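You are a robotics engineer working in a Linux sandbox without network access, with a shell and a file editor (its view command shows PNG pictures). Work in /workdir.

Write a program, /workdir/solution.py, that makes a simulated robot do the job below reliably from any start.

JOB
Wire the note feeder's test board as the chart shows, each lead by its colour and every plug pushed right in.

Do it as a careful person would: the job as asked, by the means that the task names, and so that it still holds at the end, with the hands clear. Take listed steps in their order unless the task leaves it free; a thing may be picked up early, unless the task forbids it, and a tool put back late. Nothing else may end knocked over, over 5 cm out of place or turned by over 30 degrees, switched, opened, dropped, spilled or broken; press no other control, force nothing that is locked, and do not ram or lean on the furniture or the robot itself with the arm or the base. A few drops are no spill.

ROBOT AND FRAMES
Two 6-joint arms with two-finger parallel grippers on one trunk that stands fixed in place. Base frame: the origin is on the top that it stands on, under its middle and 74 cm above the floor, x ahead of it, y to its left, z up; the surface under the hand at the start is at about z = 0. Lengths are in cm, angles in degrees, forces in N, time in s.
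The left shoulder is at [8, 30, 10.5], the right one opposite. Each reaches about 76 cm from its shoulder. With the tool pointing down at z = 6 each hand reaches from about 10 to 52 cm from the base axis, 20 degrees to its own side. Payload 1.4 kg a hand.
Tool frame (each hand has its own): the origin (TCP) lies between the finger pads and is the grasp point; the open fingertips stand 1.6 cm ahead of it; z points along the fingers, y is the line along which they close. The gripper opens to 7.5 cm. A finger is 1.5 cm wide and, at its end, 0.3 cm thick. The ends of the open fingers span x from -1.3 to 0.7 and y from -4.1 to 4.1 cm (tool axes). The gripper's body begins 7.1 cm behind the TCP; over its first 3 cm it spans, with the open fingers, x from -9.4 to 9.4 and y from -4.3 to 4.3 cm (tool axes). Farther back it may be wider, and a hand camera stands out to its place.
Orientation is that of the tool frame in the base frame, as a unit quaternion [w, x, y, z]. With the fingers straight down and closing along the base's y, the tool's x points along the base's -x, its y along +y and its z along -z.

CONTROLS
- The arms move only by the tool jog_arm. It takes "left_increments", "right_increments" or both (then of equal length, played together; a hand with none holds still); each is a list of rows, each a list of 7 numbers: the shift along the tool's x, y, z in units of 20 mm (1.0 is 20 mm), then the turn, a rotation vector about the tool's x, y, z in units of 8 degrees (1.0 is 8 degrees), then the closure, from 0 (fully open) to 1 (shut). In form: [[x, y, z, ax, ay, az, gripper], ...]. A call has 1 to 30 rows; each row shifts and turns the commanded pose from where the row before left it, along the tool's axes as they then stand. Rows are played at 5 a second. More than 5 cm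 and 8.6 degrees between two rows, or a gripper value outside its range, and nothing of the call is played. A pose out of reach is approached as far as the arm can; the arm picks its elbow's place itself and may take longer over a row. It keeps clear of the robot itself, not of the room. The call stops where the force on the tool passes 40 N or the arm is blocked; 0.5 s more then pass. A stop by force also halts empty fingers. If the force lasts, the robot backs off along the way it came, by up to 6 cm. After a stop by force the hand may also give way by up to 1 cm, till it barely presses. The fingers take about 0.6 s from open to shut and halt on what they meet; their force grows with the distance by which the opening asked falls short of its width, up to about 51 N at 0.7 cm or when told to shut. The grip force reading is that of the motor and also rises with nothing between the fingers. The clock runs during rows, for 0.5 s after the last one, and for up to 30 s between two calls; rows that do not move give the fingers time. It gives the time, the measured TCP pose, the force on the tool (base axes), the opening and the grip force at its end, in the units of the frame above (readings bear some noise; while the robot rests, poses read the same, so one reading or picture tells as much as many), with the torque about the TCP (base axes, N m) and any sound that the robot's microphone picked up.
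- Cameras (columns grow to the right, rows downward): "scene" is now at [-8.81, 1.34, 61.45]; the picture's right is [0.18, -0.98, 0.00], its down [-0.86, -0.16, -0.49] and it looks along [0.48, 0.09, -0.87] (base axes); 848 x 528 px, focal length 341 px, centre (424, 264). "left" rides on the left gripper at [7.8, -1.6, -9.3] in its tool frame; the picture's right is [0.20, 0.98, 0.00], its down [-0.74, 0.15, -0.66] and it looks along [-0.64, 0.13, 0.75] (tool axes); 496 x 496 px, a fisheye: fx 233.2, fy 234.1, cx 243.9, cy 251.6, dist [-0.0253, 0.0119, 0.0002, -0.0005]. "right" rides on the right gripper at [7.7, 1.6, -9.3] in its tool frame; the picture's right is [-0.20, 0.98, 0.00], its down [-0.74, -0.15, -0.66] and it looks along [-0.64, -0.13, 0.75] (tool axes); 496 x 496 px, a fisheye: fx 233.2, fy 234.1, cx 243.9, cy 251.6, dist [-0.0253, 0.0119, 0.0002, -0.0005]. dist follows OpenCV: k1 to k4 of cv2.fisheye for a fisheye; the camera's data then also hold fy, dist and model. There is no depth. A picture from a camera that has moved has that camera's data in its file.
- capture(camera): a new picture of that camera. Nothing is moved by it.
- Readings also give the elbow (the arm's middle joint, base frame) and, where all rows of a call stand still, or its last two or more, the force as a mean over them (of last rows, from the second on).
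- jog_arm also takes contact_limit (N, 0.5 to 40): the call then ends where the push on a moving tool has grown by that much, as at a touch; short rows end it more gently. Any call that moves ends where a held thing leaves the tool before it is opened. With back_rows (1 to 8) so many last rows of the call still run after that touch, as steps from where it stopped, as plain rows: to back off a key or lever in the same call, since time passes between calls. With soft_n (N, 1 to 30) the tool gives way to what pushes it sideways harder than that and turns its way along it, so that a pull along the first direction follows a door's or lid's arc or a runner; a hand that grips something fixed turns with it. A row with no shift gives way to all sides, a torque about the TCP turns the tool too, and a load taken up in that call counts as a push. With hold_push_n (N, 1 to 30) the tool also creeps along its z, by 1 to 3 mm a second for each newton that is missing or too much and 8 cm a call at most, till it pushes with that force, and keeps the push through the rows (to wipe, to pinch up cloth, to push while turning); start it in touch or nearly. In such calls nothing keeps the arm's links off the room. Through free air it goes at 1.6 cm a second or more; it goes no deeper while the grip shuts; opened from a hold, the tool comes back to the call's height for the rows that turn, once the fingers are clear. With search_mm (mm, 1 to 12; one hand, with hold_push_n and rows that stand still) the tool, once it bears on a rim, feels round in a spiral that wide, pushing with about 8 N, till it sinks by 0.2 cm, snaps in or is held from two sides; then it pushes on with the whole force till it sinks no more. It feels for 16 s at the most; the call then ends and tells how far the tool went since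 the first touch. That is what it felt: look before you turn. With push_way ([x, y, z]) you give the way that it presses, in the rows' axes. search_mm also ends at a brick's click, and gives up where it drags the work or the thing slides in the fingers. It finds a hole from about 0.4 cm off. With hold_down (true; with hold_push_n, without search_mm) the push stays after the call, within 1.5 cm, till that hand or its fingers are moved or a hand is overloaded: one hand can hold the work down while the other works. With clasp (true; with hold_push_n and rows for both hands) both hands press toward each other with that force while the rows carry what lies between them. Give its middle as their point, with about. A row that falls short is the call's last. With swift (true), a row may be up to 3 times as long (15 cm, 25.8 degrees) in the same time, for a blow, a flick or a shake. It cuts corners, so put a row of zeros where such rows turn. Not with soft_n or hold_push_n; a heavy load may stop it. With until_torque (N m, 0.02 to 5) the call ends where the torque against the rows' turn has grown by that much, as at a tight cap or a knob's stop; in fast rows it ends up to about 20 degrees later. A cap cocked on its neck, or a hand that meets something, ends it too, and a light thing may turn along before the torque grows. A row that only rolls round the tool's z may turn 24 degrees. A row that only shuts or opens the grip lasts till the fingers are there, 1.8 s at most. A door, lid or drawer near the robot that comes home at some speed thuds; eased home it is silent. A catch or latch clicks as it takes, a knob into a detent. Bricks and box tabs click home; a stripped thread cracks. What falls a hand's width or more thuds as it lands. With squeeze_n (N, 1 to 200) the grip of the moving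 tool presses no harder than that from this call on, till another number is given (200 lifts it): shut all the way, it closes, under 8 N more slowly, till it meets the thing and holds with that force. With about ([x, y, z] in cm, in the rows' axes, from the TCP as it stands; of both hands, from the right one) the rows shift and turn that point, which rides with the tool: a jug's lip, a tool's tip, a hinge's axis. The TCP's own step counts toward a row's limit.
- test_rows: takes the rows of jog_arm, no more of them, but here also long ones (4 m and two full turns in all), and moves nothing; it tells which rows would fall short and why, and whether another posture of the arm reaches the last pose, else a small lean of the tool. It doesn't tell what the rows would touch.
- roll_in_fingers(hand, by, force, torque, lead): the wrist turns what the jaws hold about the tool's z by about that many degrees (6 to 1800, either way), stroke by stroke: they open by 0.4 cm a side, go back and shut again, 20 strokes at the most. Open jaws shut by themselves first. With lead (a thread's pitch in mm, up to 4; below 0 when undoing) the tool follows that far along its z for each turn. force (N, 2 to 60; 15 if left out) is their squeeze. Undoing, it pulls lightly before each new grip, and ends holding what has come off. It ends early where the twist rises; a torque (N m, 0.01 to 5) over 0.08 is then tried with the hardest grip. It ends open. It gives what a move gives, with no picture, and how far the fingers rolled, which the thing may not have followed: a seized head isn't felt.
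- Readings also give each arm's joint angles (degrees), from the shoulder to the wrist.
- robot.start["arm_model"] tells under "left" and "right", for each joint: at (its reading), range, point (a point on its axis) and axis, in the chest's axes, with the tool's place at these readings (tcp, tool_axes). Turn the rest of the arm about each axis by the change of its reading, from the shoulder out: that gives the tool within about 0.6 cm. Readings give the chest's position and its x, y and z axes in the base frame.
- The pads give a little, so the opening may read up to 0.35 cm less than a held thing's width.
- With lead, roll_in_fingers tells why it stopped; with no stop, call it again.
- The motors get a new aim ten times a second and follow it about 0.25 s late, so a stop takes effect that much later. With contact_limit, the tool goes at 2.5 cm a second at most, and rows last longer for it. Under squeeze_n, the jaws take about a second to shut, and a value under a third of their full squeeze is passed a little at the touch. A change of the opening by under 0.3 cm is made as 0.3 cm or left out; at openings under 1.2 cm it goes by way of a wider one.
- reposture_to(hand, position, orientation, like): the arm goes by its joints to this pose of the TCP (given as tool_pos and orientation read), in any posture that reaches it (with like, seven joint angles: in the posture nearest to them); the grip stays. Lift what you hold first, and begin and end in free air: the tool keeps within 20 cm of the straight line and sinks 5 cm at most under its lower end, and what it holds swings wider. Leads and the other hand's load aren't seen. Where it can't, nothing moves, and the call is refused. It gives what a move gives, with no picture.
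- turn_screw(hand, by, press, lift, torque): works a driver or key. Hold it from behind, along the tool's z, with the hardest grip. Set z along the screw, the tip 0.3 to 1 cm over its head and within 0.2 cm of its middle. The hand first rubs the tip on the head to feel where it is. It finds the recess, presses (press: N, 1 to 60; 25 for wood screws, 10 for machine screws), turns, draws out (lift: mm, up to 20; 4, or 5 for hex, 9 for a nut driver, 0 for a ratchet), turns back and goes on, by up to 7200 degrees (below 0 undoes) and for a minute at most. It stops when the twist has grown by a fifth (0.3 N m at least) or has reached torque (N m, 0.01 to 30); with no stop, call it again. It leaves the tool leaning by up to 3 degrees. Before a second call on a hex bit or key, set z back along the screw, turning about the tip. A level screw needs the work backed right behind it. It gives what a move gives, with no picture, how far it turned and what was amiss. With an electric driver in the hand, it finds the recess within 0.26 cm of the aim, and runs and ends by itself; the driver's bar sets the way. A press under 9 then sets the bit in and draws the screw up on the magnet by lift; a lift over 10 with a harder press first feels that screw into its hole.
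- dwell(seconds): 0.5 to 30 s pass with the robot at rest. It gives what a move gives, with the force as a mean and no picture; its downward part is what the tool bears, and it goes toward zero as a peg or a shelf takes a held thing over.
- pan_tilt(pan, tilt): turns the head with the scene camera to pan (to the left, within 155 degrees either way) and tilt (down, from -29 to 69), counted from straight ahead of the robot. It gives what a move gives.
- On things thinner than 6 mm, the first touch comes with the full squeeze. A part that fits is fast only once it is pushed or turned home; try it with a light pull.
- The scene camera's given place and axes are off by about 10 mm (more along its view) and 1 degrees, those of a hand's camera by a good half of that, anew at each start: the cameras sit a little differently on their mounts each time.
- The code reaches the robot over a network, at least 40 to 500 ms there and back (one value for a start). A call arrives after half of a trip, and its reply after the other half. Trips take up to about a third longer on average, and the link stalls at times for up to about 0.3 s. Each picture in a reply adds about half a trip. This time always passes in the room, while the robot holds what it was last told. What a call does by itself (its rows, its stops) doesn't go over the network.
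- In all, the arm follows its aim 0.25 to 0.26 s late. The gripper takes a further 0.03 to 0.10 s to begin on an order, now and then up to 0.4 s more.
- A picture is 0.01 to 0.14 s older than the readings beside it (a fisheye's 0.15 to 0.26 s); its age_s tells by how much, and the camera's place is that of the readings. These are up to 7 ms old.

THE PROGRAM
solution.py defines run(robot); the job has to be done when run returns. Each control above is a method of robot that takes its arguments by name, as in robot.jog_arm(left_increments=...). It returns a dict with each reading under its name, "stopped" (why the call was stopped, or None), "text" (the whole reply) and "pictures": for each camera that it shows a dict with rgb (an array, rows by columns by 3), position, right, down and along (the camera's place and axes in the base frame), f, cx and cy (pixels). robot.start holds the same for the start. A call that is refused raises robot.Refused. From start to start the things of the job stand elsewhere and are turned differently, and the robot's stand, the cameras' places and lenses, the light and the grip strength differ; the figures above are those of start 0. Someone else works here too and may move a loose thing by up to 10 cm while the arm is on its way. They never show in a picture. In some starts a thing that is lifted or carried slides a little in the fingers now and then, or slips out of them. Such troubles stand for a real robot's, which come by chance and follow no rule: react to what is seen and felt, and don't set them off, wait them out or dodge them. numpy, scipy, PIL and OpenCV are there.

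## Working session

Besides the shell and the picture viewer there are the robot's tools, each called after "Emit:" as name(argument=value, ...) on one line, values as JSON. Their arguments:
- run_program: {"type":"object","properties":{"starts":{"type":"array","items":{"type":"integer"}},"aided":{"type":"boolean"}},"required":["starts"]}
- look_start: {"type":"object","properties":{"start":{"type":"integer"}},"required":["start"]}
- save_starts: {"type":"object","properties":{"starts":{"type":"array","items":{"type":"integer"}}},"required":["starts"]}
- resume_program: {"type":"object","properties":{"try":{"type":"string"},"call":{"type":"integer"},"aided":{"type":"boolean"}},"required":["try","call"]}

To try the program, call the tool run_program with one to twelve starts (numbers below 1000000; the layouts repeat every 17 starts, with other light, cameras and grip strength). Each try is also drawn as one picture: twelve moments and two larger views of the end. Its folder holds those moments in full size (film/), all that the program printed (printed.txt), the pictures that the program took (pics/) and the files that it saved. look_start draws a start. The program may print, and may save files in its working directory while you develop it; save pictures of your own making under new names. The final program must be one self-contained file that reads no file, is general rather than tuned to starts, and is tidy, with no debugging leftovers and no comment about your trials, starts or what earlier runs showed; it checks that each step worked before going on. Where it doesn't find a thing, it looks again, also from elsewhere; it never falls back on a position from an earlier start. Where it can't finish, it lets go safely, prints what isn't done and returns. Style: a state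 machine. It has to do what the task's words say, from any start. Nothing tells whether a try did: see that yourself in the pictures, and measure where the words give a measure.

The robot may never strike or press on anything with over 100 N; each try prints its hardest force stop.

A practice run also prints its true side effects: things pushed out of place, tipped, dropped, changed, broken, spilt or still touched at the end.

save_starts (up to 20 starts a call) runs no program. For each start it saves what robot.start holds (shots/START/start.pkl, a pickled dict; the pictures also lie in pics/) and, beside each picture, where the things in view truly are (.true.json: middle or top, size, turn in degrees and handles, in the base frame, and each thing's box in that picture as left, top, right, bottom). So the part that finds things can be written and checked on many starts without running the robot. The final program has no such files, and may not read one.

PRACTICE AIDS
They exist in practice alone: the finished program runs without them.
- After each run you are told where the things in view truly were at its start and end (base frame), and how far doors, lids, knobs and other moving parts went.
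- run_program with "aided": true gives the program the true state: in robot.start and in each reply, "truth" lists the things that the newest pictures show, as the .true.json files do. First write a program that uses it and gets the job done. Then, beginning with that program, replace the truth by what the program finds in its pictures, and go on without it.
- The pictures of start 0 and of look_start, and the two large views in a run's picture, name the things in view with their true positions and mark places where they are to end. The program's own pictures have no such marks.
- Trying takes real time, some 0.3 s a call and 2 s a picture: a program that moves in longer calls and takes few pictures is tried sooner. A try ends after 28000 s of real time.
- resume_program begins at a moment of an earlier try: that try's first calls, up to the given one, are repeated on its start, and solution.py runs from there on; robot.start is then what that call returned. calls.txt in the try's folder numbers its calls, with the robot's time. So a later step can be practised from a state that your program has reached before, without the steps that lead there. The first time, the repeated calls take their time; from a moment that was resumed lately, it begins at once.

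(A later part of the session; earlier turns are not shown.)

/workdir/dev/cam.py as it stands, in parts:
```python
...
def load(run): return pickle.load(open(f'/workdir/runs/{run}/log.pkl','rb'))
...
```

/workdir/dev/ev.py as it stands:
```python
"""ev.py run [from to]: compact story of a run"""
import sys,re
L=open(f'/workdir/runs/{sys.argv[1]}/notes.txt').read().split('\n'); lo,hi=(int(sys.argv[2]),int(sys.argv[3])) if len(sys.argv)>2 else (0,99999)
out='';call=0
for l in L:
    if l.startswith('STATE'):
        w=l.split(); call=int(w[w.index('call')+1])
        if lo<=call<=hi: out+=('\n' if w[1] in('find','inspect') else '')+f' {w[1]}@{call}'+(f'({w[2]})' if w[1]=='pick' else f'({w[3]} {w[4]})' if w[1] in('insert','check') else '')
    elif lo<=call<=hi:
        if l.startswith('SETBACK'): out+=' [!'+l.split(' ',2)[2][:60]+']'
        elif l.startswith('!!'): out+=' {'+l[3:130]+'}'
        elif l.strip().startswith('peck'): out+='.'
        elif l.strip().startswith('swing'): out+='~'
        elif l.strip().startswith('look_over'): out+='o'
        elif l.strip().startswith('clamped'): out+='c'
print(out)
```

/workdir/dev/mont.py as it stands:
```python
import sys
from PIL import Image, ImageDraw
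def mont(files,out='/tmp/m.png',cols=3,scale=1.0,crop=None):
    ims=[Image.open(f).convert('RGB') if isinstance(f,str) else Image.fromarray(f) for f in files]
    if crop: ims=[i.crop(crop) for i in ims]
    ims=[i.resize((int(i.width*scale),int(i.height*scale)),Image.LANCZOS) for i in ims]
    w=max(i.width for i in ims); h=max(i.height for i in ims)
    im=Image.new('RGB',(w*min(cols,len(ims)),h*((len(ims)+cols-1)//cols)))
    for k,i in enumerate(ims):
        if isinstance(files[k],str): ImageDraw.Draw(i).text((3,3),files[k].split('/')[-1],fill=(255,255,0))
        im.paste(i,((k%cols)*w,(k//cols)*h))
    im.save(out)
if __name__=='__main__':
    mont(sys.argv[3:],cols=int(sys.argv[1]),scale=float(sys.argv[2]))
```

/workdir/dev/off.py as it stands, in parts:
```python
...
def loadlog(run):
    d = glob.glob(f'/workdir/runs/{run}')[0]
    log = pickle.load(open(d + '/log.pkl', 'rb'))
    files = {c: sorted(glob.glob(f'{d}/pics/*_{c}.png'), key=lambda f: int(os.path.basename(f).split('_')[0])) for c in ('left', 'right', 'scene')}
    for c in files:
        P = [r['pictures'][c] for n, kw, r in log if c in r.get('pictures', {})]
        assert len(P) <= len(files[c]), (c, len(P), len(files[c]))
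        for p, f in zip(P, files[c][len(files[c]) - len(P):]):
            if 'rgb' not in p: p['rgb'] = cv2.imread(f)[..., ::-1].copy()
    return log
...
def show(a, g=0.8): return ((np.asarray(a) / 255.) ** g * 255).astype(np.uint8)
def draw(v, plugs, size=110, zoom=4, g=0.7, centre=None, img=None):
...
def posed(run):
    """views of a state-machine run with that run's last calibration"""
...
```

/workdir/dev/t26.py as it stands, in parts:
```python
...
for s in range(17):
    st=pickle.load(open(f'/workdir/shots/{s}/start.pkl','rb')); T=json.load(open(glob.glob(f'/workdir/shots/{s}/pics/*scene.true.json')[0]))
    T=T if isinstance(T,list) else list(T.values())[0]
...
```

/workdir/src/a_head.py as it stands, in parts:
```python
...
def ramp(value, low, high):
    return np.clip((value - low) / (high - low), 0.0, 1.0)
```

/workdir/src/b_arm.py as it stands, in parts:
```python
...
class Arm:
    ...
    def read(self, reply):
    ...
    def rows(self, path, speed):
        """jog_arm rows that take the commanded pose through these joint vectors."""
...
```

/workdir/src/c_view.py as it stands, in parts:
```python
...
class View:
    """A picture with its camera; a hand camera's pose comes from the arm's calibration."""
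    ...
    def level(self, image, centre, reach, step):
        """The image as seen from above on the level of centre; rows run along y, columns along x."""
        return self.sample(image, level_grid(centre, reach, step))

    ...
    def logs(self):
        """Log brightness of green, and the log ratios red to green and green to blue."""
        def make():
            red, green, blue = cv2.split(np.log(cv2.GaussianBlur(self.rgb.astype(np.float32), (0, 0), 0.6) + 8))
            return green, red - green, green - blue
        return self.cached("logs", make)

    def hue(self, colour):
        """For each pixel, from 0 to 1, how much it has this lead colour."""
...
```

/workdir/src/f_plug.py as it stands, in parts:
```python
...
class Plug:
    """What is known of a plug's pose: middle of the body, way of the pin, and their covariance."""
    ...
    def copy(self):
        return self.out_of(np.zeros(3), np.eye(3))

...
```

```bash
cd /workdir && cat dev/t28.py; python3 dev/ev.py 026_start5; python3 - <<'E'
import pickle
log=pickle.load(open('/workdir/runs/026_start5/log.pkl','rb'))
for t in log[0][2]['truth']: print({k:v for k,v in t.items() if k not in('box',)})
E
```

```text
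exec(open('/workdir/dev/off.py').read())
for run,h,calls in (('026_start5','right',(143,147,384,388)),('026_start0','left',(278,287,291))):
    log=pickle.load(open(f'/workdir/runs/{run}/log.pkl','rb')); a=Arm(Fake(log[0][2]),h)
    for i in calls:
        a.read(log[i][2]); p,R,pts,ax=a.chain.links(a.reading); b=a.base
        rz=lambda x:np.array([np.linalg.norm((x-b)[:2]),x[2]])
        o=p+hand_points(2.0)@R.T; d=np.linalg.norm((o-b)[:,:2],axis=1)
        print(run,i,np.degrees(a.reading).round(),[tuple(rz(x).round(1).tolist()) for x in pts],'tcp',rz(p),'nearest hand',rz(o[d.argmin()]),hand_points(2.0)[d.argmin()])
print(a.chain.points, a.chain.axes, a.chain.tcp, np.degrees(a.chain.home))
 survey@0 calibrate@4 plan@57oo
 find@62o pick@64(red) present@74 clamp@75c regrasp@87 approach@102~ insert@107(SWITCH IN).. seat@112 check@123(SWITCH IN)
 find@125o pick@127(yellow) present@139 clamp@140 {stopped stopped in row 15 (right hand): the arm was blocked (forearm on something outside); the commanded pose is now the measu} [!the right arm was stopped on its way] recover@143 {stopped stopped in row 4 (right hand): the arm was blocked; the commanded pose is now the measured one} [!the right arm was stopped on its way] recover@147 {stopped stopped in row 4 (right hand): the arm was blocked (forearm on something outside); the commanded pose is now the measur} [!the right arm was stopped on its way] recover@151 {stopped stopped in row 4 (right hand): the arm was blocked; the commanded pose is now the measured one} [!the right arm was stopped on its way] recover@155 {stopped stopped in row 4 (right hand): the arm was blocked; the commanded pose is now the measured one} [!the right arm was stopped on its way] recover@159 {stopped stopped in row 4 (right hand): the arm was blocked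 (forearm on something outside); the commanded pose is now the measur} [!the right arm was stopped on its way] recover@163 fetch@168
 find@172o pick@174(black) [!the left camera does not show the black plug where it was] recover@178
 find@183o pick@185(black) [!the left camera does not show the black plug where it was] recover@190
 find@195o pick@197(black) [!the left camera does not show the black plug where it was] recover@201
 find@206o pick@209(black) [!the left camera does not show the black plug where it was] recover@211
 find@216o pick@219(black) [!the left camera does not show the black plug where it was] recover@223
 find@228o pick@231(black) [!the left camera does not show the black plug where it was] recover@235
 find@240o pick@242(blue) present@252~ clamp@257c regrasp@273 approach@288 insert@289(BUTTON OUT).. seat@294 check@305(BUTTON OUT)
 find@307o pick@309(red) present@319 clamp@320c regrasp@332 approach@347 insert@348(BATTERY +)... seat@355 check@365(BATTERY +)
 find@367o pick@369(blue) present@380 clamp@381 {stopped stopped in row 17 (right hand): the arm was blocked; the commanded pose is now the measured one} [!the right arm was stopped on its way] recover@384 {stopped stopped in row 3 (right hand): the arm was blocked (forearm on something outside); the commanded pose is now the measur} [!the right arm was stopped on its way] recover@388 {stopped stopped in row 3 (right hand): the arm was blocked (forearm on something outside); the commanded pose is now the measur} [!the right arm was stopped on its way] recover@392 {stopped stopped in row 2 (right hand): the arm was blocked (forearm on something outside); the commanded pose is now the measur} [!the right arm was stopped on its way] recover@396 {stopped stopped in row 3 (right hand): the arm was blocked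 (forearm on something outside); the commanded pose is now the measur} [!the right arm was stopped on its way] recover@400 {stopped stopped in row 2 (right hand): the arm was blocked (forearm on something outside); the commanded pose is now the measur} [!the right arm was stopped on its way] recover@404 {stopped stopped in row 3 (right hand): the arm was blocked (forearm on something outside); the commanded pose is now the measur} [!the right arm was stopped on its way] recover@408 {stopped stopped in row 3 (right hand): the arm was blocked (forearm on something outside); the commanded pose is now the measur} [!the right arm was stopped on its way] recover@412 {stopped stopped in row 3 (right hand): the arm was blocked (forearm on something outside); the commanded pose is now the measur} [!the right arm was stopped on its way] recover@416 {stopped stopped in row 3 (right hand): the arm was blocked (forearm on something outside); the commanded pose is now the measur} [!the right arm was stopped on its way] recover@420 {stopped stopped in row 3 (right hand): the arm was blocked (forearm on something outside); the commanded pose is now the measur} [!the right arm was stopped on its way] recover@424 {stopped stopped in row 3 (right hand): the arm was blocked (forearm on something outside); the commanded pose is now the measur} [!the right arm was stopped on its way] recover@428 {stopped stopped in row 3 (right hand): the arm was blocked (forearm on something outside); the commanded pose is now the measur} [!the right arm was stopped on its way] recover@432 {stopped stopped in row 3 (right hand): the arm was blocked (forearm on something outside); the commanded pose is now the measur} [!the right arm was stopped on its way] recover@436 {stopped stopped in row 3 (right hand):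 the arm was blocked (forearm on something outside); the commanded pose is now the measur} [!the right arm was stopped on its way] recover@440 {stopped stopped in row 3 (right hand): the arm was blocked (forearm on something outside); the commanded pose is now the measur} [!the right arm was stopped on its way] recover@444 {stopped stopped in row 3 (right hand): the arm was blocked (forearm on something outside); the commanded pose is now the measur} [!the right arm was stopped on its way] recover@448 {stopped stopped in row 4 (right hand): the force on the tool passed its limit at 40 N (the readings are from after the stop); t} [!the right arm was stopped on its way] recover@452 {stopped stopped in row 3 (right hand): the arm was blocked (forearm on something outside); the commanded pose is now the measur} [!the right arm was stopped on its way] {stopped stopped in row 3 (right hand): the arm was blocked (forearm on something outside); the commanded pose is now the measur} {stopped stopped in row 4 (right hand): the arm was blocked (forearm on something outside); the commanded pose is now the measur}
{'name': 'red lead', 'centre': [23.9, 8.1, 0.3], 'corners': [[18.2, 7.5, 0.2], [30.5, 4.5, 0.6], [31.4, 8.4, 0.6], [19.1, 11.2, 0.2]], 'top_z': 0.6}
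{'name': 'red plug', 'centre': [33.6, 7.9, 0.6], 'size': [1.2, 1.2, 5.0], 'yaw': 66.0, 'tilt': 90, 'foot_top_z': [0.0, 1.2]}
{'name': 'red plug', 'centre': [32.7, 4.0, 0.6], 'size': [1.2, 1.2, 5.0], 'yaw': -92.0, 'tilt': 90, 'foot_top_z': [0.0, 1.2]}
{'name': 'yellow lead', 'centre': [22.9, -1.4, 0.3], 'corners': [[17.6, 0.5, 0.3], [17.5, -3.3, 0.5], [30.2, -3.5, 0.6], [30.2, 0.5, 0.6]], 'top_z': 0.6}
{'name': 'yellow plug', 'centre': [32.5, 0.5, 0.6], 'size': [1.2, 1.2, 5.0], 'yaw': 80.0, 'tilt': 90, 'foot_top_z': [0.0, 1.3]}
{'name': 'yellow plug', 'centre': [32.5, -3.5, 0.6], 'size': [1.2, 1.2, 5.0], 'yaw': -88.0, 'tilt': 90, 'foot_top_z': [0.0, 1.3]}
{'name': 'blue lead', 'centre': [38.8, 49.7, 0.3], 'corners': [[34.8, 56.2, 0.6], [38.9, 43.9, 0.2], [42.2, 44.9, 0.2], [38.8, 57.0, 0.6]], 'top_z': 0.6}
{'name': 'blue plug', 'centre': [34.4, 58.5, 0.6], 'size': [1.2, 1.2, 5.0], 'yaw': 175.0, 'tilt': 90, 'foot_top_z': [0.0, 1.2]}
{'name': 'blue plug', 'centre': [38.3, 59.3, 0.6], 'size': [1.2, 1.2, 5.0], 'yaw': 19.0, 'tilt': 90, 'foot_top_z': [0.0, 1.3]}
{'name': 'black lead', 'centre': [22.3, -6.4, 0.3], 'corners': [[16.8, -4.9, 0.2], [27.2, -12.1, 0.6], [29.4, -8.8, 0.6], [18.9, -1.7, 0.2]], 'top_z': 0.6}
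{'name': 'black plug', 'centre': [31.3, -10.0, 0.6], 'size': [1.2, 1.2, 5.0], 'yaw': 52.0, 'tilt': 90, 'foot_top_z': [0.0, 1.3]}
{'name': 'black plug', 'centre': [29.1, -13.4, 0.6], 'size': [1.2, 1.2, 5.0], 'yaw': -109.0, 'tilt': 90, 'foot_top_z': [0.0, 1.2]}
{'name': 'wiring chart', 'centre': [53.9, 30.0, 13.3], 'size': [42.0, 19.3, 26.5], 'yaw': -95.0, 'tilt': 0, 'foot_top_z': [0.0, 26.5]}
{'name': 'test board', 'centre': [24.9, 32.5, 3.1], 'size': [36.0, 21.0, 6.0], 'yaw': -94.0, 'tilt': 0, 'foot_top_z': [0.0, 6.1]}
```

```bash
cd /workdir && for s in 0 2 8; do echo "== $s"; python3 dev/ev.py 026_start$s | cut -c1-420; done
```

```text
== 0
 survey@0 calibrate@4 plan@57oo
 find@63o pick@65(red) present@75 clamp@76c regrasp@90 approach@105~ insert@110(SWITCH IN)...... seat@123 check@133(SWITCH IN)
 find@135o pick@137(yellow) present@149 clamp@150c regrasp@163 approach@179 insert@180(BUTTON IN).. seat@185 check@196(BUTTON IN)
 find@198o pick@200(yellow) present@210 clamp@211c regrasp@226 approach@242 insert@243(SWITCH OUT)......... [!the pin does not enter socket SWITCH OUT] recover@263 approach@266 insert@267(SWITCH OUT).. seat@272 {reach ['left hand out of reach, approached as far as the arm can']} check@281(SWITCH OUT) [!no free way for the left arm] recover@283 {reach ['left hand out of reach, approached as far as the arm can']} [!the
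 find@292o pick@295(black) present@307 clamp@308c regrasp@322 approach@339 insert@340(MOTOR -)... seat@347 check@358(MOTOR -)
 find@360oooooo pick@372(black) [!neither hand can get at the black plug] recover@372
 find@377ooooo pick@387(black) [!neither hand can get at the black plug] recover@387
 find@392o pick@394(black) [!neither hand can get at the black plug] recover@394
 find@399o pick@401(black) [!neither hand can get at the black plug] recover@401
 find@406o pick@408(black) [!neither hand can get at the black plug] recover@408
 find@413o pick@415(black) [!neither hand can get at the black plug] recover@415
 find@420o pick@422(blue) present@433~ clamp@438c regrasp@449 approach@467 insert@468(BUTTON OUT).. seat@473 check@484(BUTTON OUT)
 find@486o pick@488(red) present@498 clamp@499c regrasp@515 approach@531 insert@532(BATTERY +)... seat@539 check@550(BATTERY +)
 find@552o pick@554(blue) present@564 clamp@565c regrasp@579 approach@594 insert@595(MOTOR +)... seat@602 check@613(MOTOR +)
 find@615ooo pick@621(black) [!neither hand can get at the black plug] recover@621
 find@626oo pick@630(black) [!neither hand can get at the black plug] recover@630
 find@635ooooo pick@645(black) [!neither hand can get at the black plug] recover@645
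 find@650oo pick@654(black) [!neither hand can get at the black plug] recover@654
 find@659oo pick@663(black) [!neither hand can get at the black plug] recover@663
 find@668ooooo pick@678(black) [!neither hand can get at the black plug] recover@678
 find@683oooooooo [!no free way for the right arm] recover@700
 find@702o pick@704(black) [!neither hand can get at the black plug] recover@704
 find@709oo pick@713(black) [!neither hand can get at the black plug] recover@713
 find@718ooooo pick@728(black) [!the left camera does not show the black plug where it was] recover@730
 find@735ooo pick@741(black) [!neither hand can get at the black plug] recover@741
 find@746ooo pick@752(black) [!the left camera does not show the black plug where it was] recover@754
 find@759ooo pick@765(black) [!the left camera does not show the black plug where it was] recover@767
 find@772ooooooooooo [!no loose black plug is to be seen] recover@795
 find@800ooo pick@806(black) [!neither hand can get at the black plug] recover@806
 find@811ooooooooooo [!no loose black plug is to be seen] recover@837
 find@841ooooooo pick@855(black) [!neither hand can get at the black plug] recover@855
 find@860ooooooooooo [!no loose black plug is to be seen] recover@882
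 find@887ooooooooooo [!no loose black plug is to be seen] recover@911
 find@916ooooooooooo [!no loose black plug is to be seen] recover@939
 find@944ooooooooooo pick@968(black) [!neither hand can get at the black plug] recover@968
 find@973ooooooooooo [!no loose black plug is to be seen]
== 2
 survey@0 calibrate@4 plan@57oo
 find@62o pick@64(red) present@77 clamp@78c regrasp@93 approach@110~ insert@115(SWITCH IN).. seat@120 check@131(SWITCH IN)
 find@133o pick@135(yellow) present@148 clamp@149c regrasp@160 approach@175 insert@176(BUTTON IN).. seat@181 check@192(BUTTON IN)
 find@194o pick@196(yellow) present@207 clamp@208c regrasp@222 approach@237 insert@238(SWITCH OUT) [!the board has been moved] recover@240 approach@242 insert@243(SWITCH OUT) [!the board has been moved] recover@245 fetch@247 {stopped stopped in row 3 (left hand): the held thing left the tool; the commanded pose is now the measured one} [!the left arm was stopped on its way] recover@251
 find@256o pick@258(yellow) [!the left hand shut to 0.0 cm, not on a plug's body] recover@271
 find@276o pick@278(yellow) [!the left hand shut to 0.0 cm, not on a plug's body] recover@292
 find@297o pick@299(yellow) [!neither hand can get at the yellow plug] recover@299
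 find@304o pick@307(black) present@323 clamp@324c regrasp@341 [!the left camera does not show the black plug where it was] recover@345 regrasp@350 [!the left camera does not show the black plug where it was] recover@354 fetch@359 [!there is no free spot to lay the plug down] recover@359 regrasp@361 [!the left camera does not show the black plug where it was] recover@365 fetch@370 [!there is no free spot to lay the pl
 find@398o pick@400(blue) present@414~ clamp@419c regrasp@432 approach@450 insert@451(BUTTON OUT).. seat@456 check@466(BUTTON OUT) retake@468 seat@480 check@493(BUTTON OUT)
 find@495o pick@497(red) present@508 clamp@509c regrasp@524 approach@543 insert@544(BATTERY +).. seat@549 check@560(BATTERY +)
 find@562o pick@564(blue) present@574 clamp@575c regrasp@589 approach@604 insert@605(MOTOR +).. seat@610 check@621(MOTOR +)
 find@623oo pick@627(yellow) [!neither hand can get at the yellow plug] recover@627
 find@632o pick@634(yellow) [!neither hand can get at the yellow plug] recover@634
 find@638o pick@640(yellow) [!neither hand can get at the yellow plug] recover@640
 find@645oo pick@649(yellow) [!neither hand can get at the yellow plug] recover@649
 find@654o pick@656(yellow) [!neither hand can get at the yellow plug] recover@656
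 find@661o pick@663(yellow) [!neither hand can get at the yellow plug] recover@663
 find@668o pick@670(black) present@680~ clamp@685c regrasp@699 approach@714 insert@716(MOTOR -).... seat@725 check@736(MOTOR -)
 find@738ooooooo pick@752(black) [!neither hand can get at the black plug] recover@752
 find@757ooooooooooo [!no loose black plug is to be seen] recover@780
 find@785ooooooooooo pick@808(black) [!neither hand can get at the black plug] recover@808
 find@812ooooooooooo [!no loose black plug is to be seen] recover@835
 find@841ooooooooooo [!no loose black plug is to be seen] recover@864
 find@869ooooooooooo [!no loose black plug is to be seen] recover@892
 find@897o pick@899(yellow) {stopped stopped in row 3 (left hand): the force on the tool passed its limit at 45 N (the readings are from after the stop); th} {stopped stopped in row 3 (left hand): the force on the tool passed its limit at 45 N (the readings are from after the stop); th} {stopped stopped in row 4 (left hand): the force on the tool passed its limit at 47 N (the readings are from after the stop); th} {s
 find@918o pick@921(yellow) {reach ['left hand out of reach, approached as far as the arm can']} [!the left camera does not show the yellow plug where it was] recover@928 {reach ['left hand out of reach, approached as far as the arm can']} [!the left arm was stopped on its way] recover@932 {reach ['left hand out of reach, approached as far as the arm can']} [!the left arm was stopped on its way] recover@936 {reach ['
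== 8
 survey@0 calibrate@4 plan@57oo
 find@62o pick@64(red) present@74 clamp@75c regrasp@90 approach@105~ insert@110(SWITCH IN).. seat@115 check@127(SWITCH IN)
 find@129o pick@131(yellow) present@142 clamp@143c regrasp@157 approach@175 insert@176(BUTTON IN).. seat@181 check@191(BUTTON IN) retake@193 seat@203 check@216(BUTTON IN)
 find@218o pick@220(yellow) present@232 clamp@233cc regrasp@251 approach@270 insert@271(SWITCH OUT) [!the board has been moved] recover@273 approach@275 insert@276(SWITCH OUT).. seat@281 check@292(SWITCH OUT)
 find@294o pick@297(black) present@313 clamp@314 [!the right arm cannot reach [40.7 -5.9 18.8]] recover@316 present@318 clamp@319c regrasp@332 [!the left camera does not show the black plug where it was] recover@336 fetch@341
 find@345oo pick@350(black) present@364 clamp@365 [!the right arm cannot reach [40.5 -6.6 17.3]] recover@367 present@369 clamp@370c regrasp@383 approach@403 insert@404(MOTOR -).. seat@409 check@421(MOTOR -)
 find@423o pick@425(black) present@438 clamp@439c regrasp@451 approach@467 insert@468(BATTERY -).. seat@473 check@484(BATTERY -)
 find@486o pick@488(blue) present@502~ clamp@507c regrasp@518 approach@539 insert@540(BUTTON OUT).. seat@545 check@556(BUTTON OUT)
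 find@558o pick@560(red) present@572 clamp@573c regrasp@588 approach@606 insert@607(BATTERY +).. seat@612 check@623(BATTERY +)
 find@625o pick@627(blue) present@637 clamp@638c regrasp@652 approach@670 insert@671(MOTOR +). [!the pin met nothing beside socket MOTOR +] recover@674 approach@677 insert@678(MOTOR +) [!socket MOTOR + is not seen where it was] recover@680 fetch@682
 find@686o pick@688(blue) present@701 clamp@702c regrasp@716 approach@733 insert@734(MOTOR +) [!the board has been moved] recover@736 approach@738 insert@739(MOTOR +).... seat@748 check@760(MOTOR +)
 find@762
 inspect@762 check@762(SWITCH IN)
 find@764
 inspect@764 check@764(BUTTON IN) retake@766 seat@777 check@791(BUTTON IN)
 find@793
 inspect@793 check@793(SWITCH IN) retake@797 seat@806 check@818(SWITCH IN) retake@820 seat@829 check@842(SWITCH IN)
 find@844
 inspect@844 check@844(SWITCH OUT) retake@846 seat@854 check@867(SWITCH OUT) retake@869 seat@880 check@894(SWITCH OUT)
 find@896
 inspect@896 check@896(MOTOR -)
 find@898
 inspect@898 check@898(BATTERY -) retake@902 seat@910 check@923(BATTERY -) retake@925 seat@936 check@950(BATTERY -)
 find@952
 inspect@952 check@952(MOTOR -)
 find@954
 inspect@954 check@954(BUTTON OUT)
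 find@956
 inspect@956 check@956(BATTERY +) retake@958 seat@970 check@983(BATTERY +) retake@985 seat@993 check@1007(BATTERY +)
 find@1009
 inspect@1009 check@1009(MOTOR -)
 find@1011
 inspect@1011 check@1011(BUTTON OUT)
 find@1013
 inspect@1013 check@1013(MOTOR +)
 find@1015
 inspect@1015 check@1015(BUTTON IN)
 find@1017
 inspect@1017 check@1017(SWITCH IN)
 find@1019
 inspect@1019 check@1019(SWITCH OUT)
 find@1021
 inspect@1021 check@1021(BATTERY -)
 find@1023
 inspect@1023
```

```bash
cd /workdir && sed -i "s/log=pickle.load(open(f'\/workdir\/runs\/{run}\/log.pkl','rb'))/log=loadlog(run)/" dev/t28.py && cd dev && python3 t28.py; cd ..; python3 - <<'E'
import pickle,numpy as np
log=pickle.load(open('/workdir/runs/026_start5/log.pkl','rb'))
for i in (142,143,147,151,383,384,388):
    r=log[i][2]; print(i,log[i][0],r.get('right_elbow'),r.get('right_force'),r.get('right_joint angles'),r.get('stopped'))
print(log[0][2]['arm_model']['right'])
E
```

```text
026_start5 143 [ 36. -35. 157. -26.  74.  38.] [(0.0, 6.4), (2.0, 10.5), (13.2, 32.1), (10.8, 24.4), (18.5, 27.6), (21.6, 23.4)] tcp [33.75 18.8 ] nearest hand [14.99 23.02] [  0.   4. -19.]
026_start5 147 [ 35. -37. 158. -21.  72.  38.] [(0.0, 6.4), (2.0, 10.5), (13.7, 31.7), (10.3, 24.0), (18.3, 26.5), (20.9, 22.0)] tcp [32.56 16.48] nearest hand [14.19 22.38] [  0.   4. -19.]
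026_start5 384 [ 56. -29. 168. -55.  83.  40.] [(0.0, 6.4), (2.0, 10.5), (10.9, 33.5), (9.8, 19.2), (16.7, 24.0), (20.7, 20.5)] tcp [33.98 18.72] nearest hand [14.1  25.08] [ -8.   4. -19.]
026_start5 388 [ 56. -29. 169. -54.  83.  40.] [(0.0, 6.4), (2.0, 10.5), (10.8, 33.6), (9.7, 18.9), (16.8, 23.4), (20.5, 19.7)] tcp [33.76 17.2 ] nearest hand [14.23 24.54] [ -8.   4. -19.]
026_start0 278 [-35. -37. 143.  57.  66. -51.] [(0.0, 6.4), (2.0, 10.5), (13.9, 31.6), (11.3, 30.6), (17.2, 24.7), (14.4, 20.5)] tcp [15.93  6.89] nearest hand [ 7.48 23.62] [  0.  -4. -19.]
026_start0 287 [-42. -37. 140.  76.  70. -58.] [(0.0, 6.4), (2.0, 10.5), (13.9, 31.6), (11.3, 32.1), (15.4, 24.7), (11.6, 21.3)] tcp [9.69 7.7 ] nearest hand [ 5.51 17.75] [  0.38  -4.22 -10.07]
026_start0 291 [-47. -36. 131.  86.  70. -64.] [(0.0, 6.4), (2.0, 10.5), (13.3, 32.0), (11.6, 35.8), (15.4, 28.3), (11.4, 25.0)] tcp [ 9.27 11.44] nearest hand [ 5.24 17.8 ] [ 0.9  -4.05 -6.3 ]
[[ 6.01 30.    6.41]
 [ 8.01 29.98 10.5 ]
 [19.2  29.87 34.42]
 [44.39 29.64 35.57]
 [48.26 29.6  28.13]
 [44.26 29.61 24.64]] [[ 0.    0.   -1.  ]
 [ 0.01  1.    0.  ]
 [ 0.01  1.    0.  ]
 [ 0.01  1.    0.  ]
 [ 1.   -0.01 -0.01]
 [ 0.01  0.01  1.  ]] [39.71 29.48 11.6 ] [ 0.54 25.07 76.06 79.54 89.45  0.57]
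142 capture None None None None
143 jog_arm [-4.7, -37.8, 32.11] [0.2, -0.3, -1.1] [36.3, -35.2, 0.0, 156.7, -26.1, 73.4, 37.5] stopped in row 15 (right hand): the arm was blocked (forearm on something outside); the commanded pose is now the measured one
147 jog_arm [-5.3, -37.79, 31.7] [2.2, -0.6, 1.0] [34.6, -36.4, 0.0, 158.1, -21.0, 71.4, 37.5] stopped in row 4 (right hand): the arm was blocked; the commanded pose is now the measured one
151 jog_arm [-6.12, -37.6, 31.31] [0.8, 0.6, -1.1] [32.3, -38.1, 0.0, 159.0, -16.2, 69.8, 37.4] stopped in row 4 (right hand): the arm was blocked (forearm on something outside); the commanded pose is now the measured one
383 capture None None None None
384 jog_arm [-0.1, -38.99, 33.51] [-0.4, 0.2, 0.1] [56.2, -29.2, 0.0, 167.7, -55.6, 83.2, 39.6] stopped in row 17 (right hand): the arm was blocked; the commanded pose is now the measured one
388 jog_arm [-0.0, -39.0, 33.6] [0.7, 1.2, -2.8] [56.0, -29.0, 0.0, 168.5, -53.6, 83.2, 39.7] stopped in row 3 (right hand): the arm was blocked (forearm on something outside); the commanded pose is now the measured one
{'at': [0.55, 26.09, 0.0, 73.64, 81.65, 89.25, 0.57], 'range': [[-148.0, 173.0], [-88.0, 118.0], [0.0, 0.0], [2.0, 175.0], [-88.0, 88.0], [2.0, 178.0], [-118.0, 118.0]], 'point': [[6.0, -30.0, -4.09], [8.0, -29.98, 0.0], [8.0, -29.98, 0.0], [19.61, -29.87, 23.71], [44.77, -29.63, 25.49], [48.54, -29.59, 18.0], [44.51, -29.59, 14.56]], 'axis': [[0.0, 0.0, 1.0], [-0.0096, 1.0, 0.0], [0.0, 0.0, 0.0], [-0.0096, 1.0, 0.0], [-0.0096, 1.0, 0.0], [-0.9997, -0.0096, 0.024], [-0.0241, 0.0129, -0.9996]], 'slides': [False, False, False, False, False, False, False], 'tcp': [39.79, -29.42, 1.57], 'tool_axes': [[-0.9997, 0.0003, 0.0241], [0.0006, 0.9999, 0.0128], [-0.0241, 0.0129, -0.9996]]}
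```

```bash
cd /workdir && python3 dev/pv.py 026_start5 173-178,184-190 -m left,right -c 4 -s 0.8; grep -n "pick\|look_over\|observe" runs/026_start5/notes.txt | sed -n '/174\|17[2-9]/p' | head -5; awk '/STATE find .* call 172/,/STATE find .* call 195/' runs/026_start5/notes.txt
```

```text
[174, 176, 178, 185, 187, 190]
158:    observe 174 black [0.7  0.63 0.46] 44 [0.01 0.13 0.16] [10.31  3.35 -1.51]
159:    observe 174 black [0.62 0.43 0.52] 44 [0.09 0.02 0.21] [10.41 -2.6  -1.69]
160:    observe 174 black [0.72 0.5  0.3 ] 44 [ 0.18 -0.17  0.19] [-9.58 -3.87  2.91]
161:    observe 174 black [0.46 0.32 0.31] 44 [ 0.16 -0.11 -0.05] [ 2.07 -0.37 -5.01]
162:    observe 174 black [0.2  0.17 0.3 ] 44 [ 0.3  -0.11 -0.1 ] [ -1.08   5.07 -12.07]
STATE find yellow SWITCH IN call 172 t 303.4
    observe 174 black [0.7  0.63 0.46] 44 [0.01 0.13 0.16] [10.31  3.35 -1.51]
    observe 174 black [0.62 0.43 0.52] 44 [0.09 0.02 0.21] [10.41 -2.6  -1.69]
    observe 174 black [0.72 0.5  0.3 ] 44 [ 0.18 -0.17  0.19] [-9.58 -3.87  2.91]
    observe 174 black [0.46 0.32 0.31] 44 [ 0.16 -0.11 -0.05] [ 2.07 -0.37 -5.01]
    observe 174 black [0.2  0.17 0.3 ] 44 [ 0.3  -0.11 -0.1 ] [ -1.08   5.07 -12.07]
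    observe 174 black [0.13 0.13 0.22] 44 [ 0.03  0.14 -0.13] [-6.09 -0.21 -2.65]
    observe 174 yellow [0.84 0.77 0.73] 44 [ 0.01 -0.04  0.22] [ 1.44 10.22  0.29]
    observe 174 yellow [0.85 0.74 0.77] 44 [-0.01  0.02  0.15] [ 2.7   6.06 -1.04]
    observe 174 yellow [0.44 0.33 0.17] 44 [ 0.02 -0.1   0.21] [-3.11 10.84  5.02]
    observe 174 yellow [0.35 0.32 0.43] 44 [-0.1  -0.52  0.13] [ 3.73  5.98 -5.29]
    observe 174 yellow [0.39 0.31 0.46] 40 [-0.15 -0.5   0.26] [ -6.8  -12.79  -5.16]
    observe 174 yellow [0.27 0.25 0.33] 39 [-0.26  0.48 -0.13] [-3.9  -6.24  6.09]
  look_over left [ 30.81 -10.13   0.  ] 174 {'black': [([27.5, -7.3, 0.7], 0.26), ([25.7, -6.4, 0.7], 0.22)], 'yellow': [([35.1, 1.2, 0.7], 0.48), ([34.4, 4.4, 0.8], 0.48)]}
STATE pick black SWITCH IN call 174 t 306.3
  pick left [27.5  -7.33  0.66] [ 0.29 -0.95 -0.05] -1 169.11 cost -0.17
    observe 176 black [0.3  0.26 0.36] 40 [ 0.07 -0.06 -0.06] [0.47 0.13 0.3 ]
    belief left [27.53 -7.32  0.71] [ 0.3  -0.95 -0.06] truth [-0.16  0.18  0.  ]
    observe 178 black [0.14 0.13 0.34] 38 [ 0.03 -0.2  -0.19] [1.91 0.49 1.83]
SETBACK pick the left camera does not show the black plug where it was
STATE recover black SWITCH IN call 178 t 313.7
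STATE find black SWITCH IN call 183 t 323.8
    observe 185 black [0.59 0.55 0.56] 44 [-0.02  0.08 -0.32] [-13.58  -4.41  -1.1 ]
    observe 185 black [0.43 0.33 0.33] 44 [-0.    0.11  0.03] [-0.36  0.12  2.81]
    observe 185 black [0.53 0.41 0.44] 44 [0.1  0.04 0.3 ] [16.78 -6.78  3.59]
    observe 185 yellow [0.82 0.79 0.76] 38 [-0.15 -0.14  0.31] [ 4.07 14.19 10.43]
    observe 185 yellow [0.68 0.64 0.41] 20 [ 0.6  -0.23  0.06] [1.   2.25 2.93]
    observe 185 yellow [0.27 0.25 0.43] 37 [-0.24 -0.11 -0.5 ] [ -8.83 -19.83   0.24]
  look_over left [26.58 -6.89  0.  ] 185 {'black': [([27.5, -7.4, 0.6], 0.27)]}
STATE pick black SWITCH IN call 185 t 330.6
  pick left [27.5  -7.37  0.56] [ 0.29 -0.96  0.03] -1 165.93 cost 0.42
    observe 187 black [0.33 0.32 0.41] 34 [ 0.09 -0.13  0.02] [8.47 2.6  0.6 ]
    belief left [27.53 -7.36  0.69] [ 0.3  -0.95 -0.1 ] truth [-0.12  0.19 -0.03]
      settle [-0.19  0.05 -0.47  0.04  0.24 -0.45] [-0.14 -0.35  0.85 -0.66 -0.06 -0.19] [-0.04 -0.12  0.12]
    observe 190 black [0.16 0.12 0.33] 38 [-0.05 -0.1  -0.13] [-0.26 -0.3   2.13]
SETBACK pick the left camera does not show the black plug where it was
STATE recover black SWITCH IN call 190 t 339.4
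STATE find black SWITCH IN call 195 t 348.6
```

View /tmp/m.png

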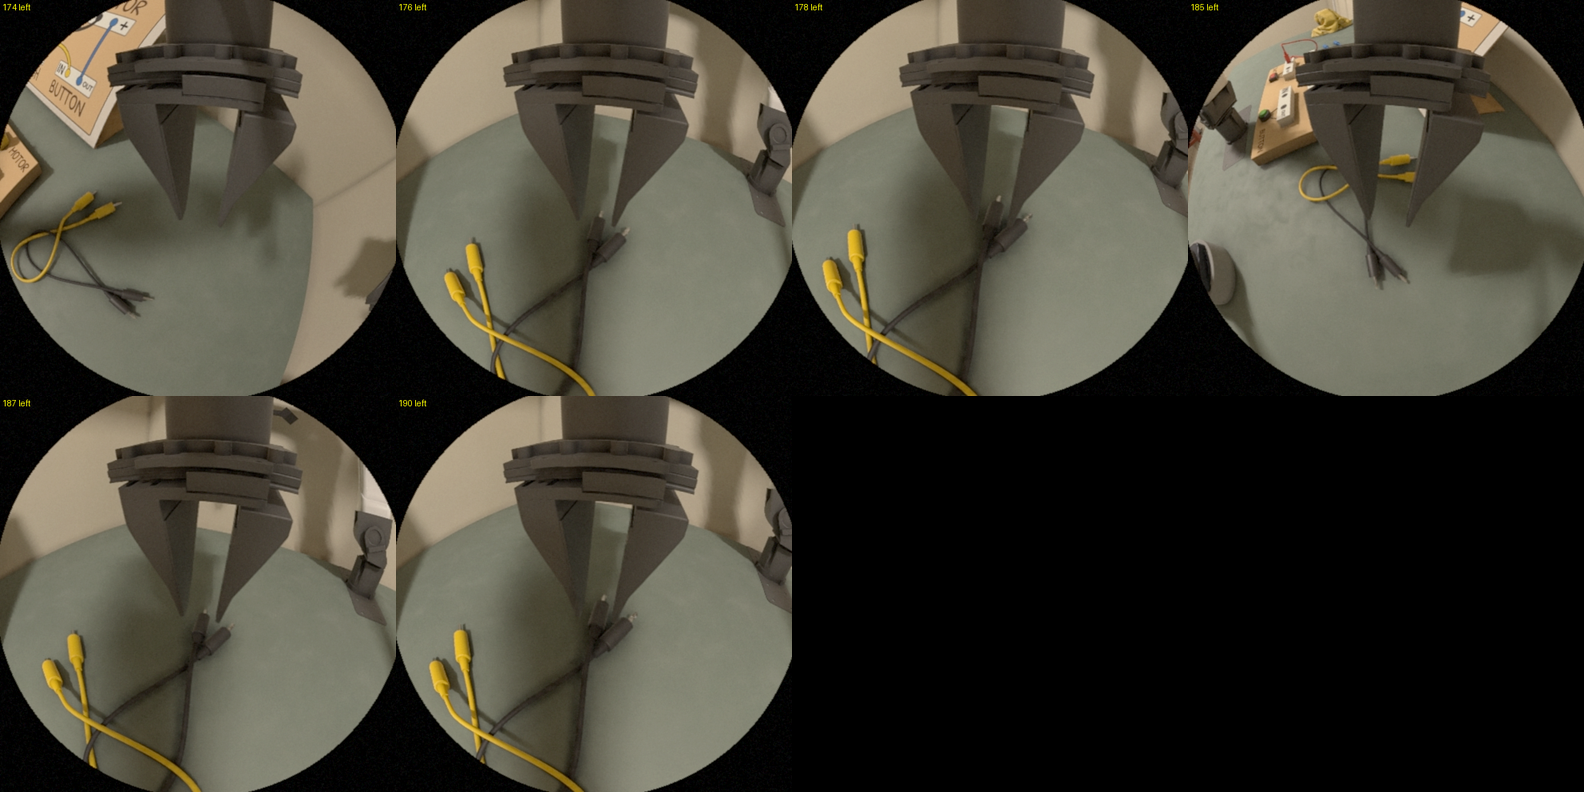

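```bash
cd /workdir/dev && cat > t30.py <<'E'
exec(open('/workdir/dev/off.py').read())
ims=[]
for s in range(17):
    st=pickle.load(open(f'/workdir/shots/{s}/start.pkl','rb')); v=View(st['pictures']['scene'])
    c=np.array([25.,0,0]); im=v.level(v.rgb,c,70,0.45)
    im=show(im).copy()
    px=lambda x,y:(int((x-25+70)/0.45),int((y+70)/0.45))
    for y in(-30,-40,-50): cv2.line(im,px(-20,y),px(70,y),(255,0,255),1)
    for x in (0,40): cv2.line(im,px(x,-70),px(x,-20),(255,0,255),1)
    im=np.ascontiguousarray(np.transpose(im,(1,0,2))[::-1,::-1][30:-50])
    import json
    T=[t for t in json.load(open(glob.glob(f'/workdir/shots/{s}/pics/*scene.true.json')[0]))] if 0 else []
    cv2.putText(im,str(s),(5,20),0,0.7,(255,255,0),2); ims.append(im)
mont(ims,cols=5,scale=1,out='/tmp/m.png')
E
python3 t30.py
```

```text
(no output)
```

View /tmp/m.png

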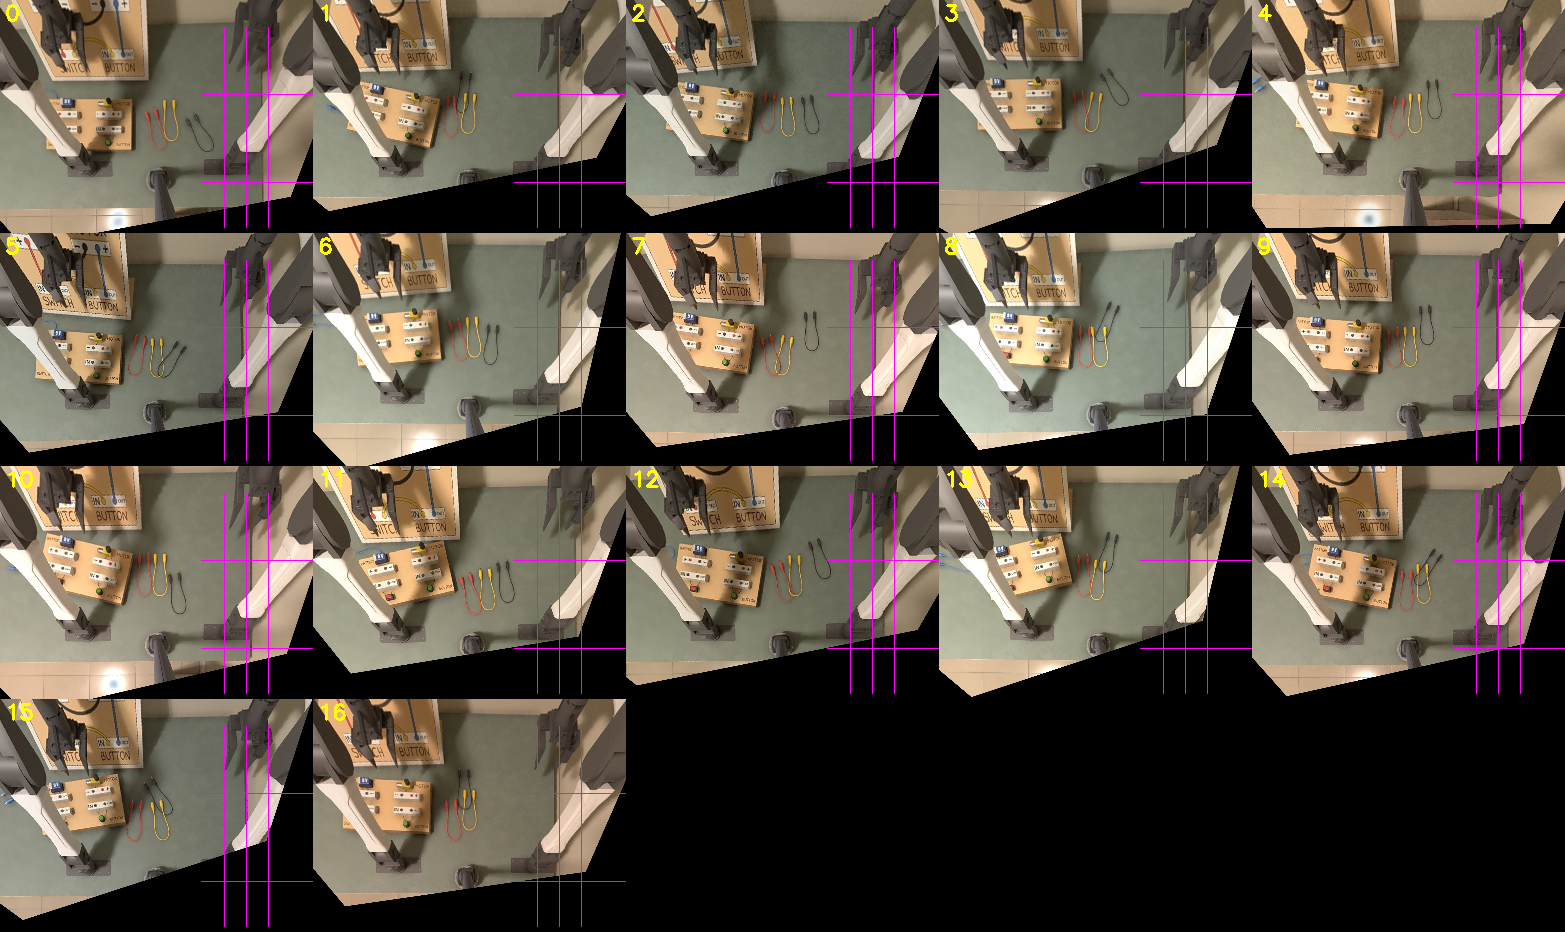

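```bash
cd /workdir/dev && cat > t31.py <<'E'
exec(open('/workdir/dev/off.py').read())
ims=[]
for run,calls in (('026_start5',(176,178,190)),('026_start2',(345,354)),('026_start8',(336,))):
    A,V,log,B,TB=posed(run); F=pickle.load(open(f'/workdir/runs/{run}/fits.pkl','rb'))
    for c in calls:
        v=next(v for v in V if v.call==c); f=[f for f in F if f[0]==c and f[1]=='black'][-1]
        v.p,v.R=f[2],f[3]; b=Plug(f[4],f[5]); fit=Plug(f[7],f[8]); fit.seen=f[10]
        level,rg,gb=v.logs()
        ims+= [draw(v,[b,fit],size=130,zoom=2), draw(v,[b],size=130,zoom=2,img=v.hue('black')), draw(v,[b],size=130,zoom=2,img=ramp(rg-gb,-0.4,0.15)),draw(v,[b],size=130,zoom=2,img=ramp(level,3.3,5)),draw(v,[b],size=130,zoom=2,img=ramp(rg,-0.2,0.3)),draw(v,[b],size=130,zoom=2,img=ramp(gb,0,0.5))]
mont(ims,cols=6,scale=1,out='/tmp/m.png')
E
python3 t31.py; cd ..; python3 - <<'E'
import pickle,numpy as np
log=pickle.load(open('/workdir/runs/026_start0/log.pkl','rb'))
for i in range(276,292):
    n,kw,r=log[i]; rows=np.array(kw.get('left_increments',[[0]*7])); print(i,n,len(rows),rows.sum(0)[:6].round(2),r.get('left_tool_pos'),[(k,v) for k,v in r.items() if 'reach' in k])
E
```

```text
276 jog_arm 3 [ 0.34 -0.18  0.11  0.1   0.19 -0.07] [20.92, 35.79, 7.15] []
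277 jog_arm 3 [ 0.37 -0.18  0.18  0.1   0.19 -0.07] [20.84, 35.81, 6.89] []
278 jog_arm 3 [ 0.33 -0.18  0.09  0.1   0.19 -0.07] [20.84, 35.81, 6.89] [('left hand out of reach, approached as far as the arm can', "row 1 (row 1: the arm would meet the robot's body; short by 0.4 cm and 1.0 degrees)")]
279 jog_arm 3 [0. 0. 0. 0. 0. 0.] [20.84, 35.81, 6.89] []
280 jog_arm 1 [0. 0. 0. 0. 0. 0.] [20.27, 35.68, 6.19] []
281 jog_arm 4 [ 0.22 -0.22 -1.97  0.03  0.06 -0.01] [15.99, 34.92, 7.71] []
282 jog_arm 1 [0. 0. 0. 0. 0. 0.] [15.97, 34.96, 7.69] []
283 capture 1 [0 0 0 0 0 0] None []
284 jog_arm 1 [0. 0. 0. 0. 0. 0.] [15.97, 34.97, 7.7] []
285 jog_arm 1 [0 0 0 0 0 0] [15.97, 34.97, 7.71] []
286 jog_arm 1 [0. 0. 0. 0. 0. 0.] [15.98, 34.97, 7.7] []
287 jog_arm 5 [ 1.29 -0.98 -1.35  0.65  0.85 -0.4 ] [14.46, 34.75, 7.7] [('left hand out of reach, approached as far as the arm can', "row 2 (row 2: the arm would meet the robot's body; short by 0.7 cm and 2.0 degrees)")]
288 jog_arm 1 [0. 0. 0. 0. 0. 0.] [14.45, 34.75, 7.69] []
289 jog_arm 1 [0 0 0 0 0 0] [14.45, 34.75, 7.69] []
290 jog_arm 1 [0. 0. 0. 0. 0. 0.] [14.46, 34.75, 7.7] []
291 jog_arm 4 [-0.05 -0.09 -2.06  0.08 -0.01 -0.  ] [13.6, 35.32, 11.44] []
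```

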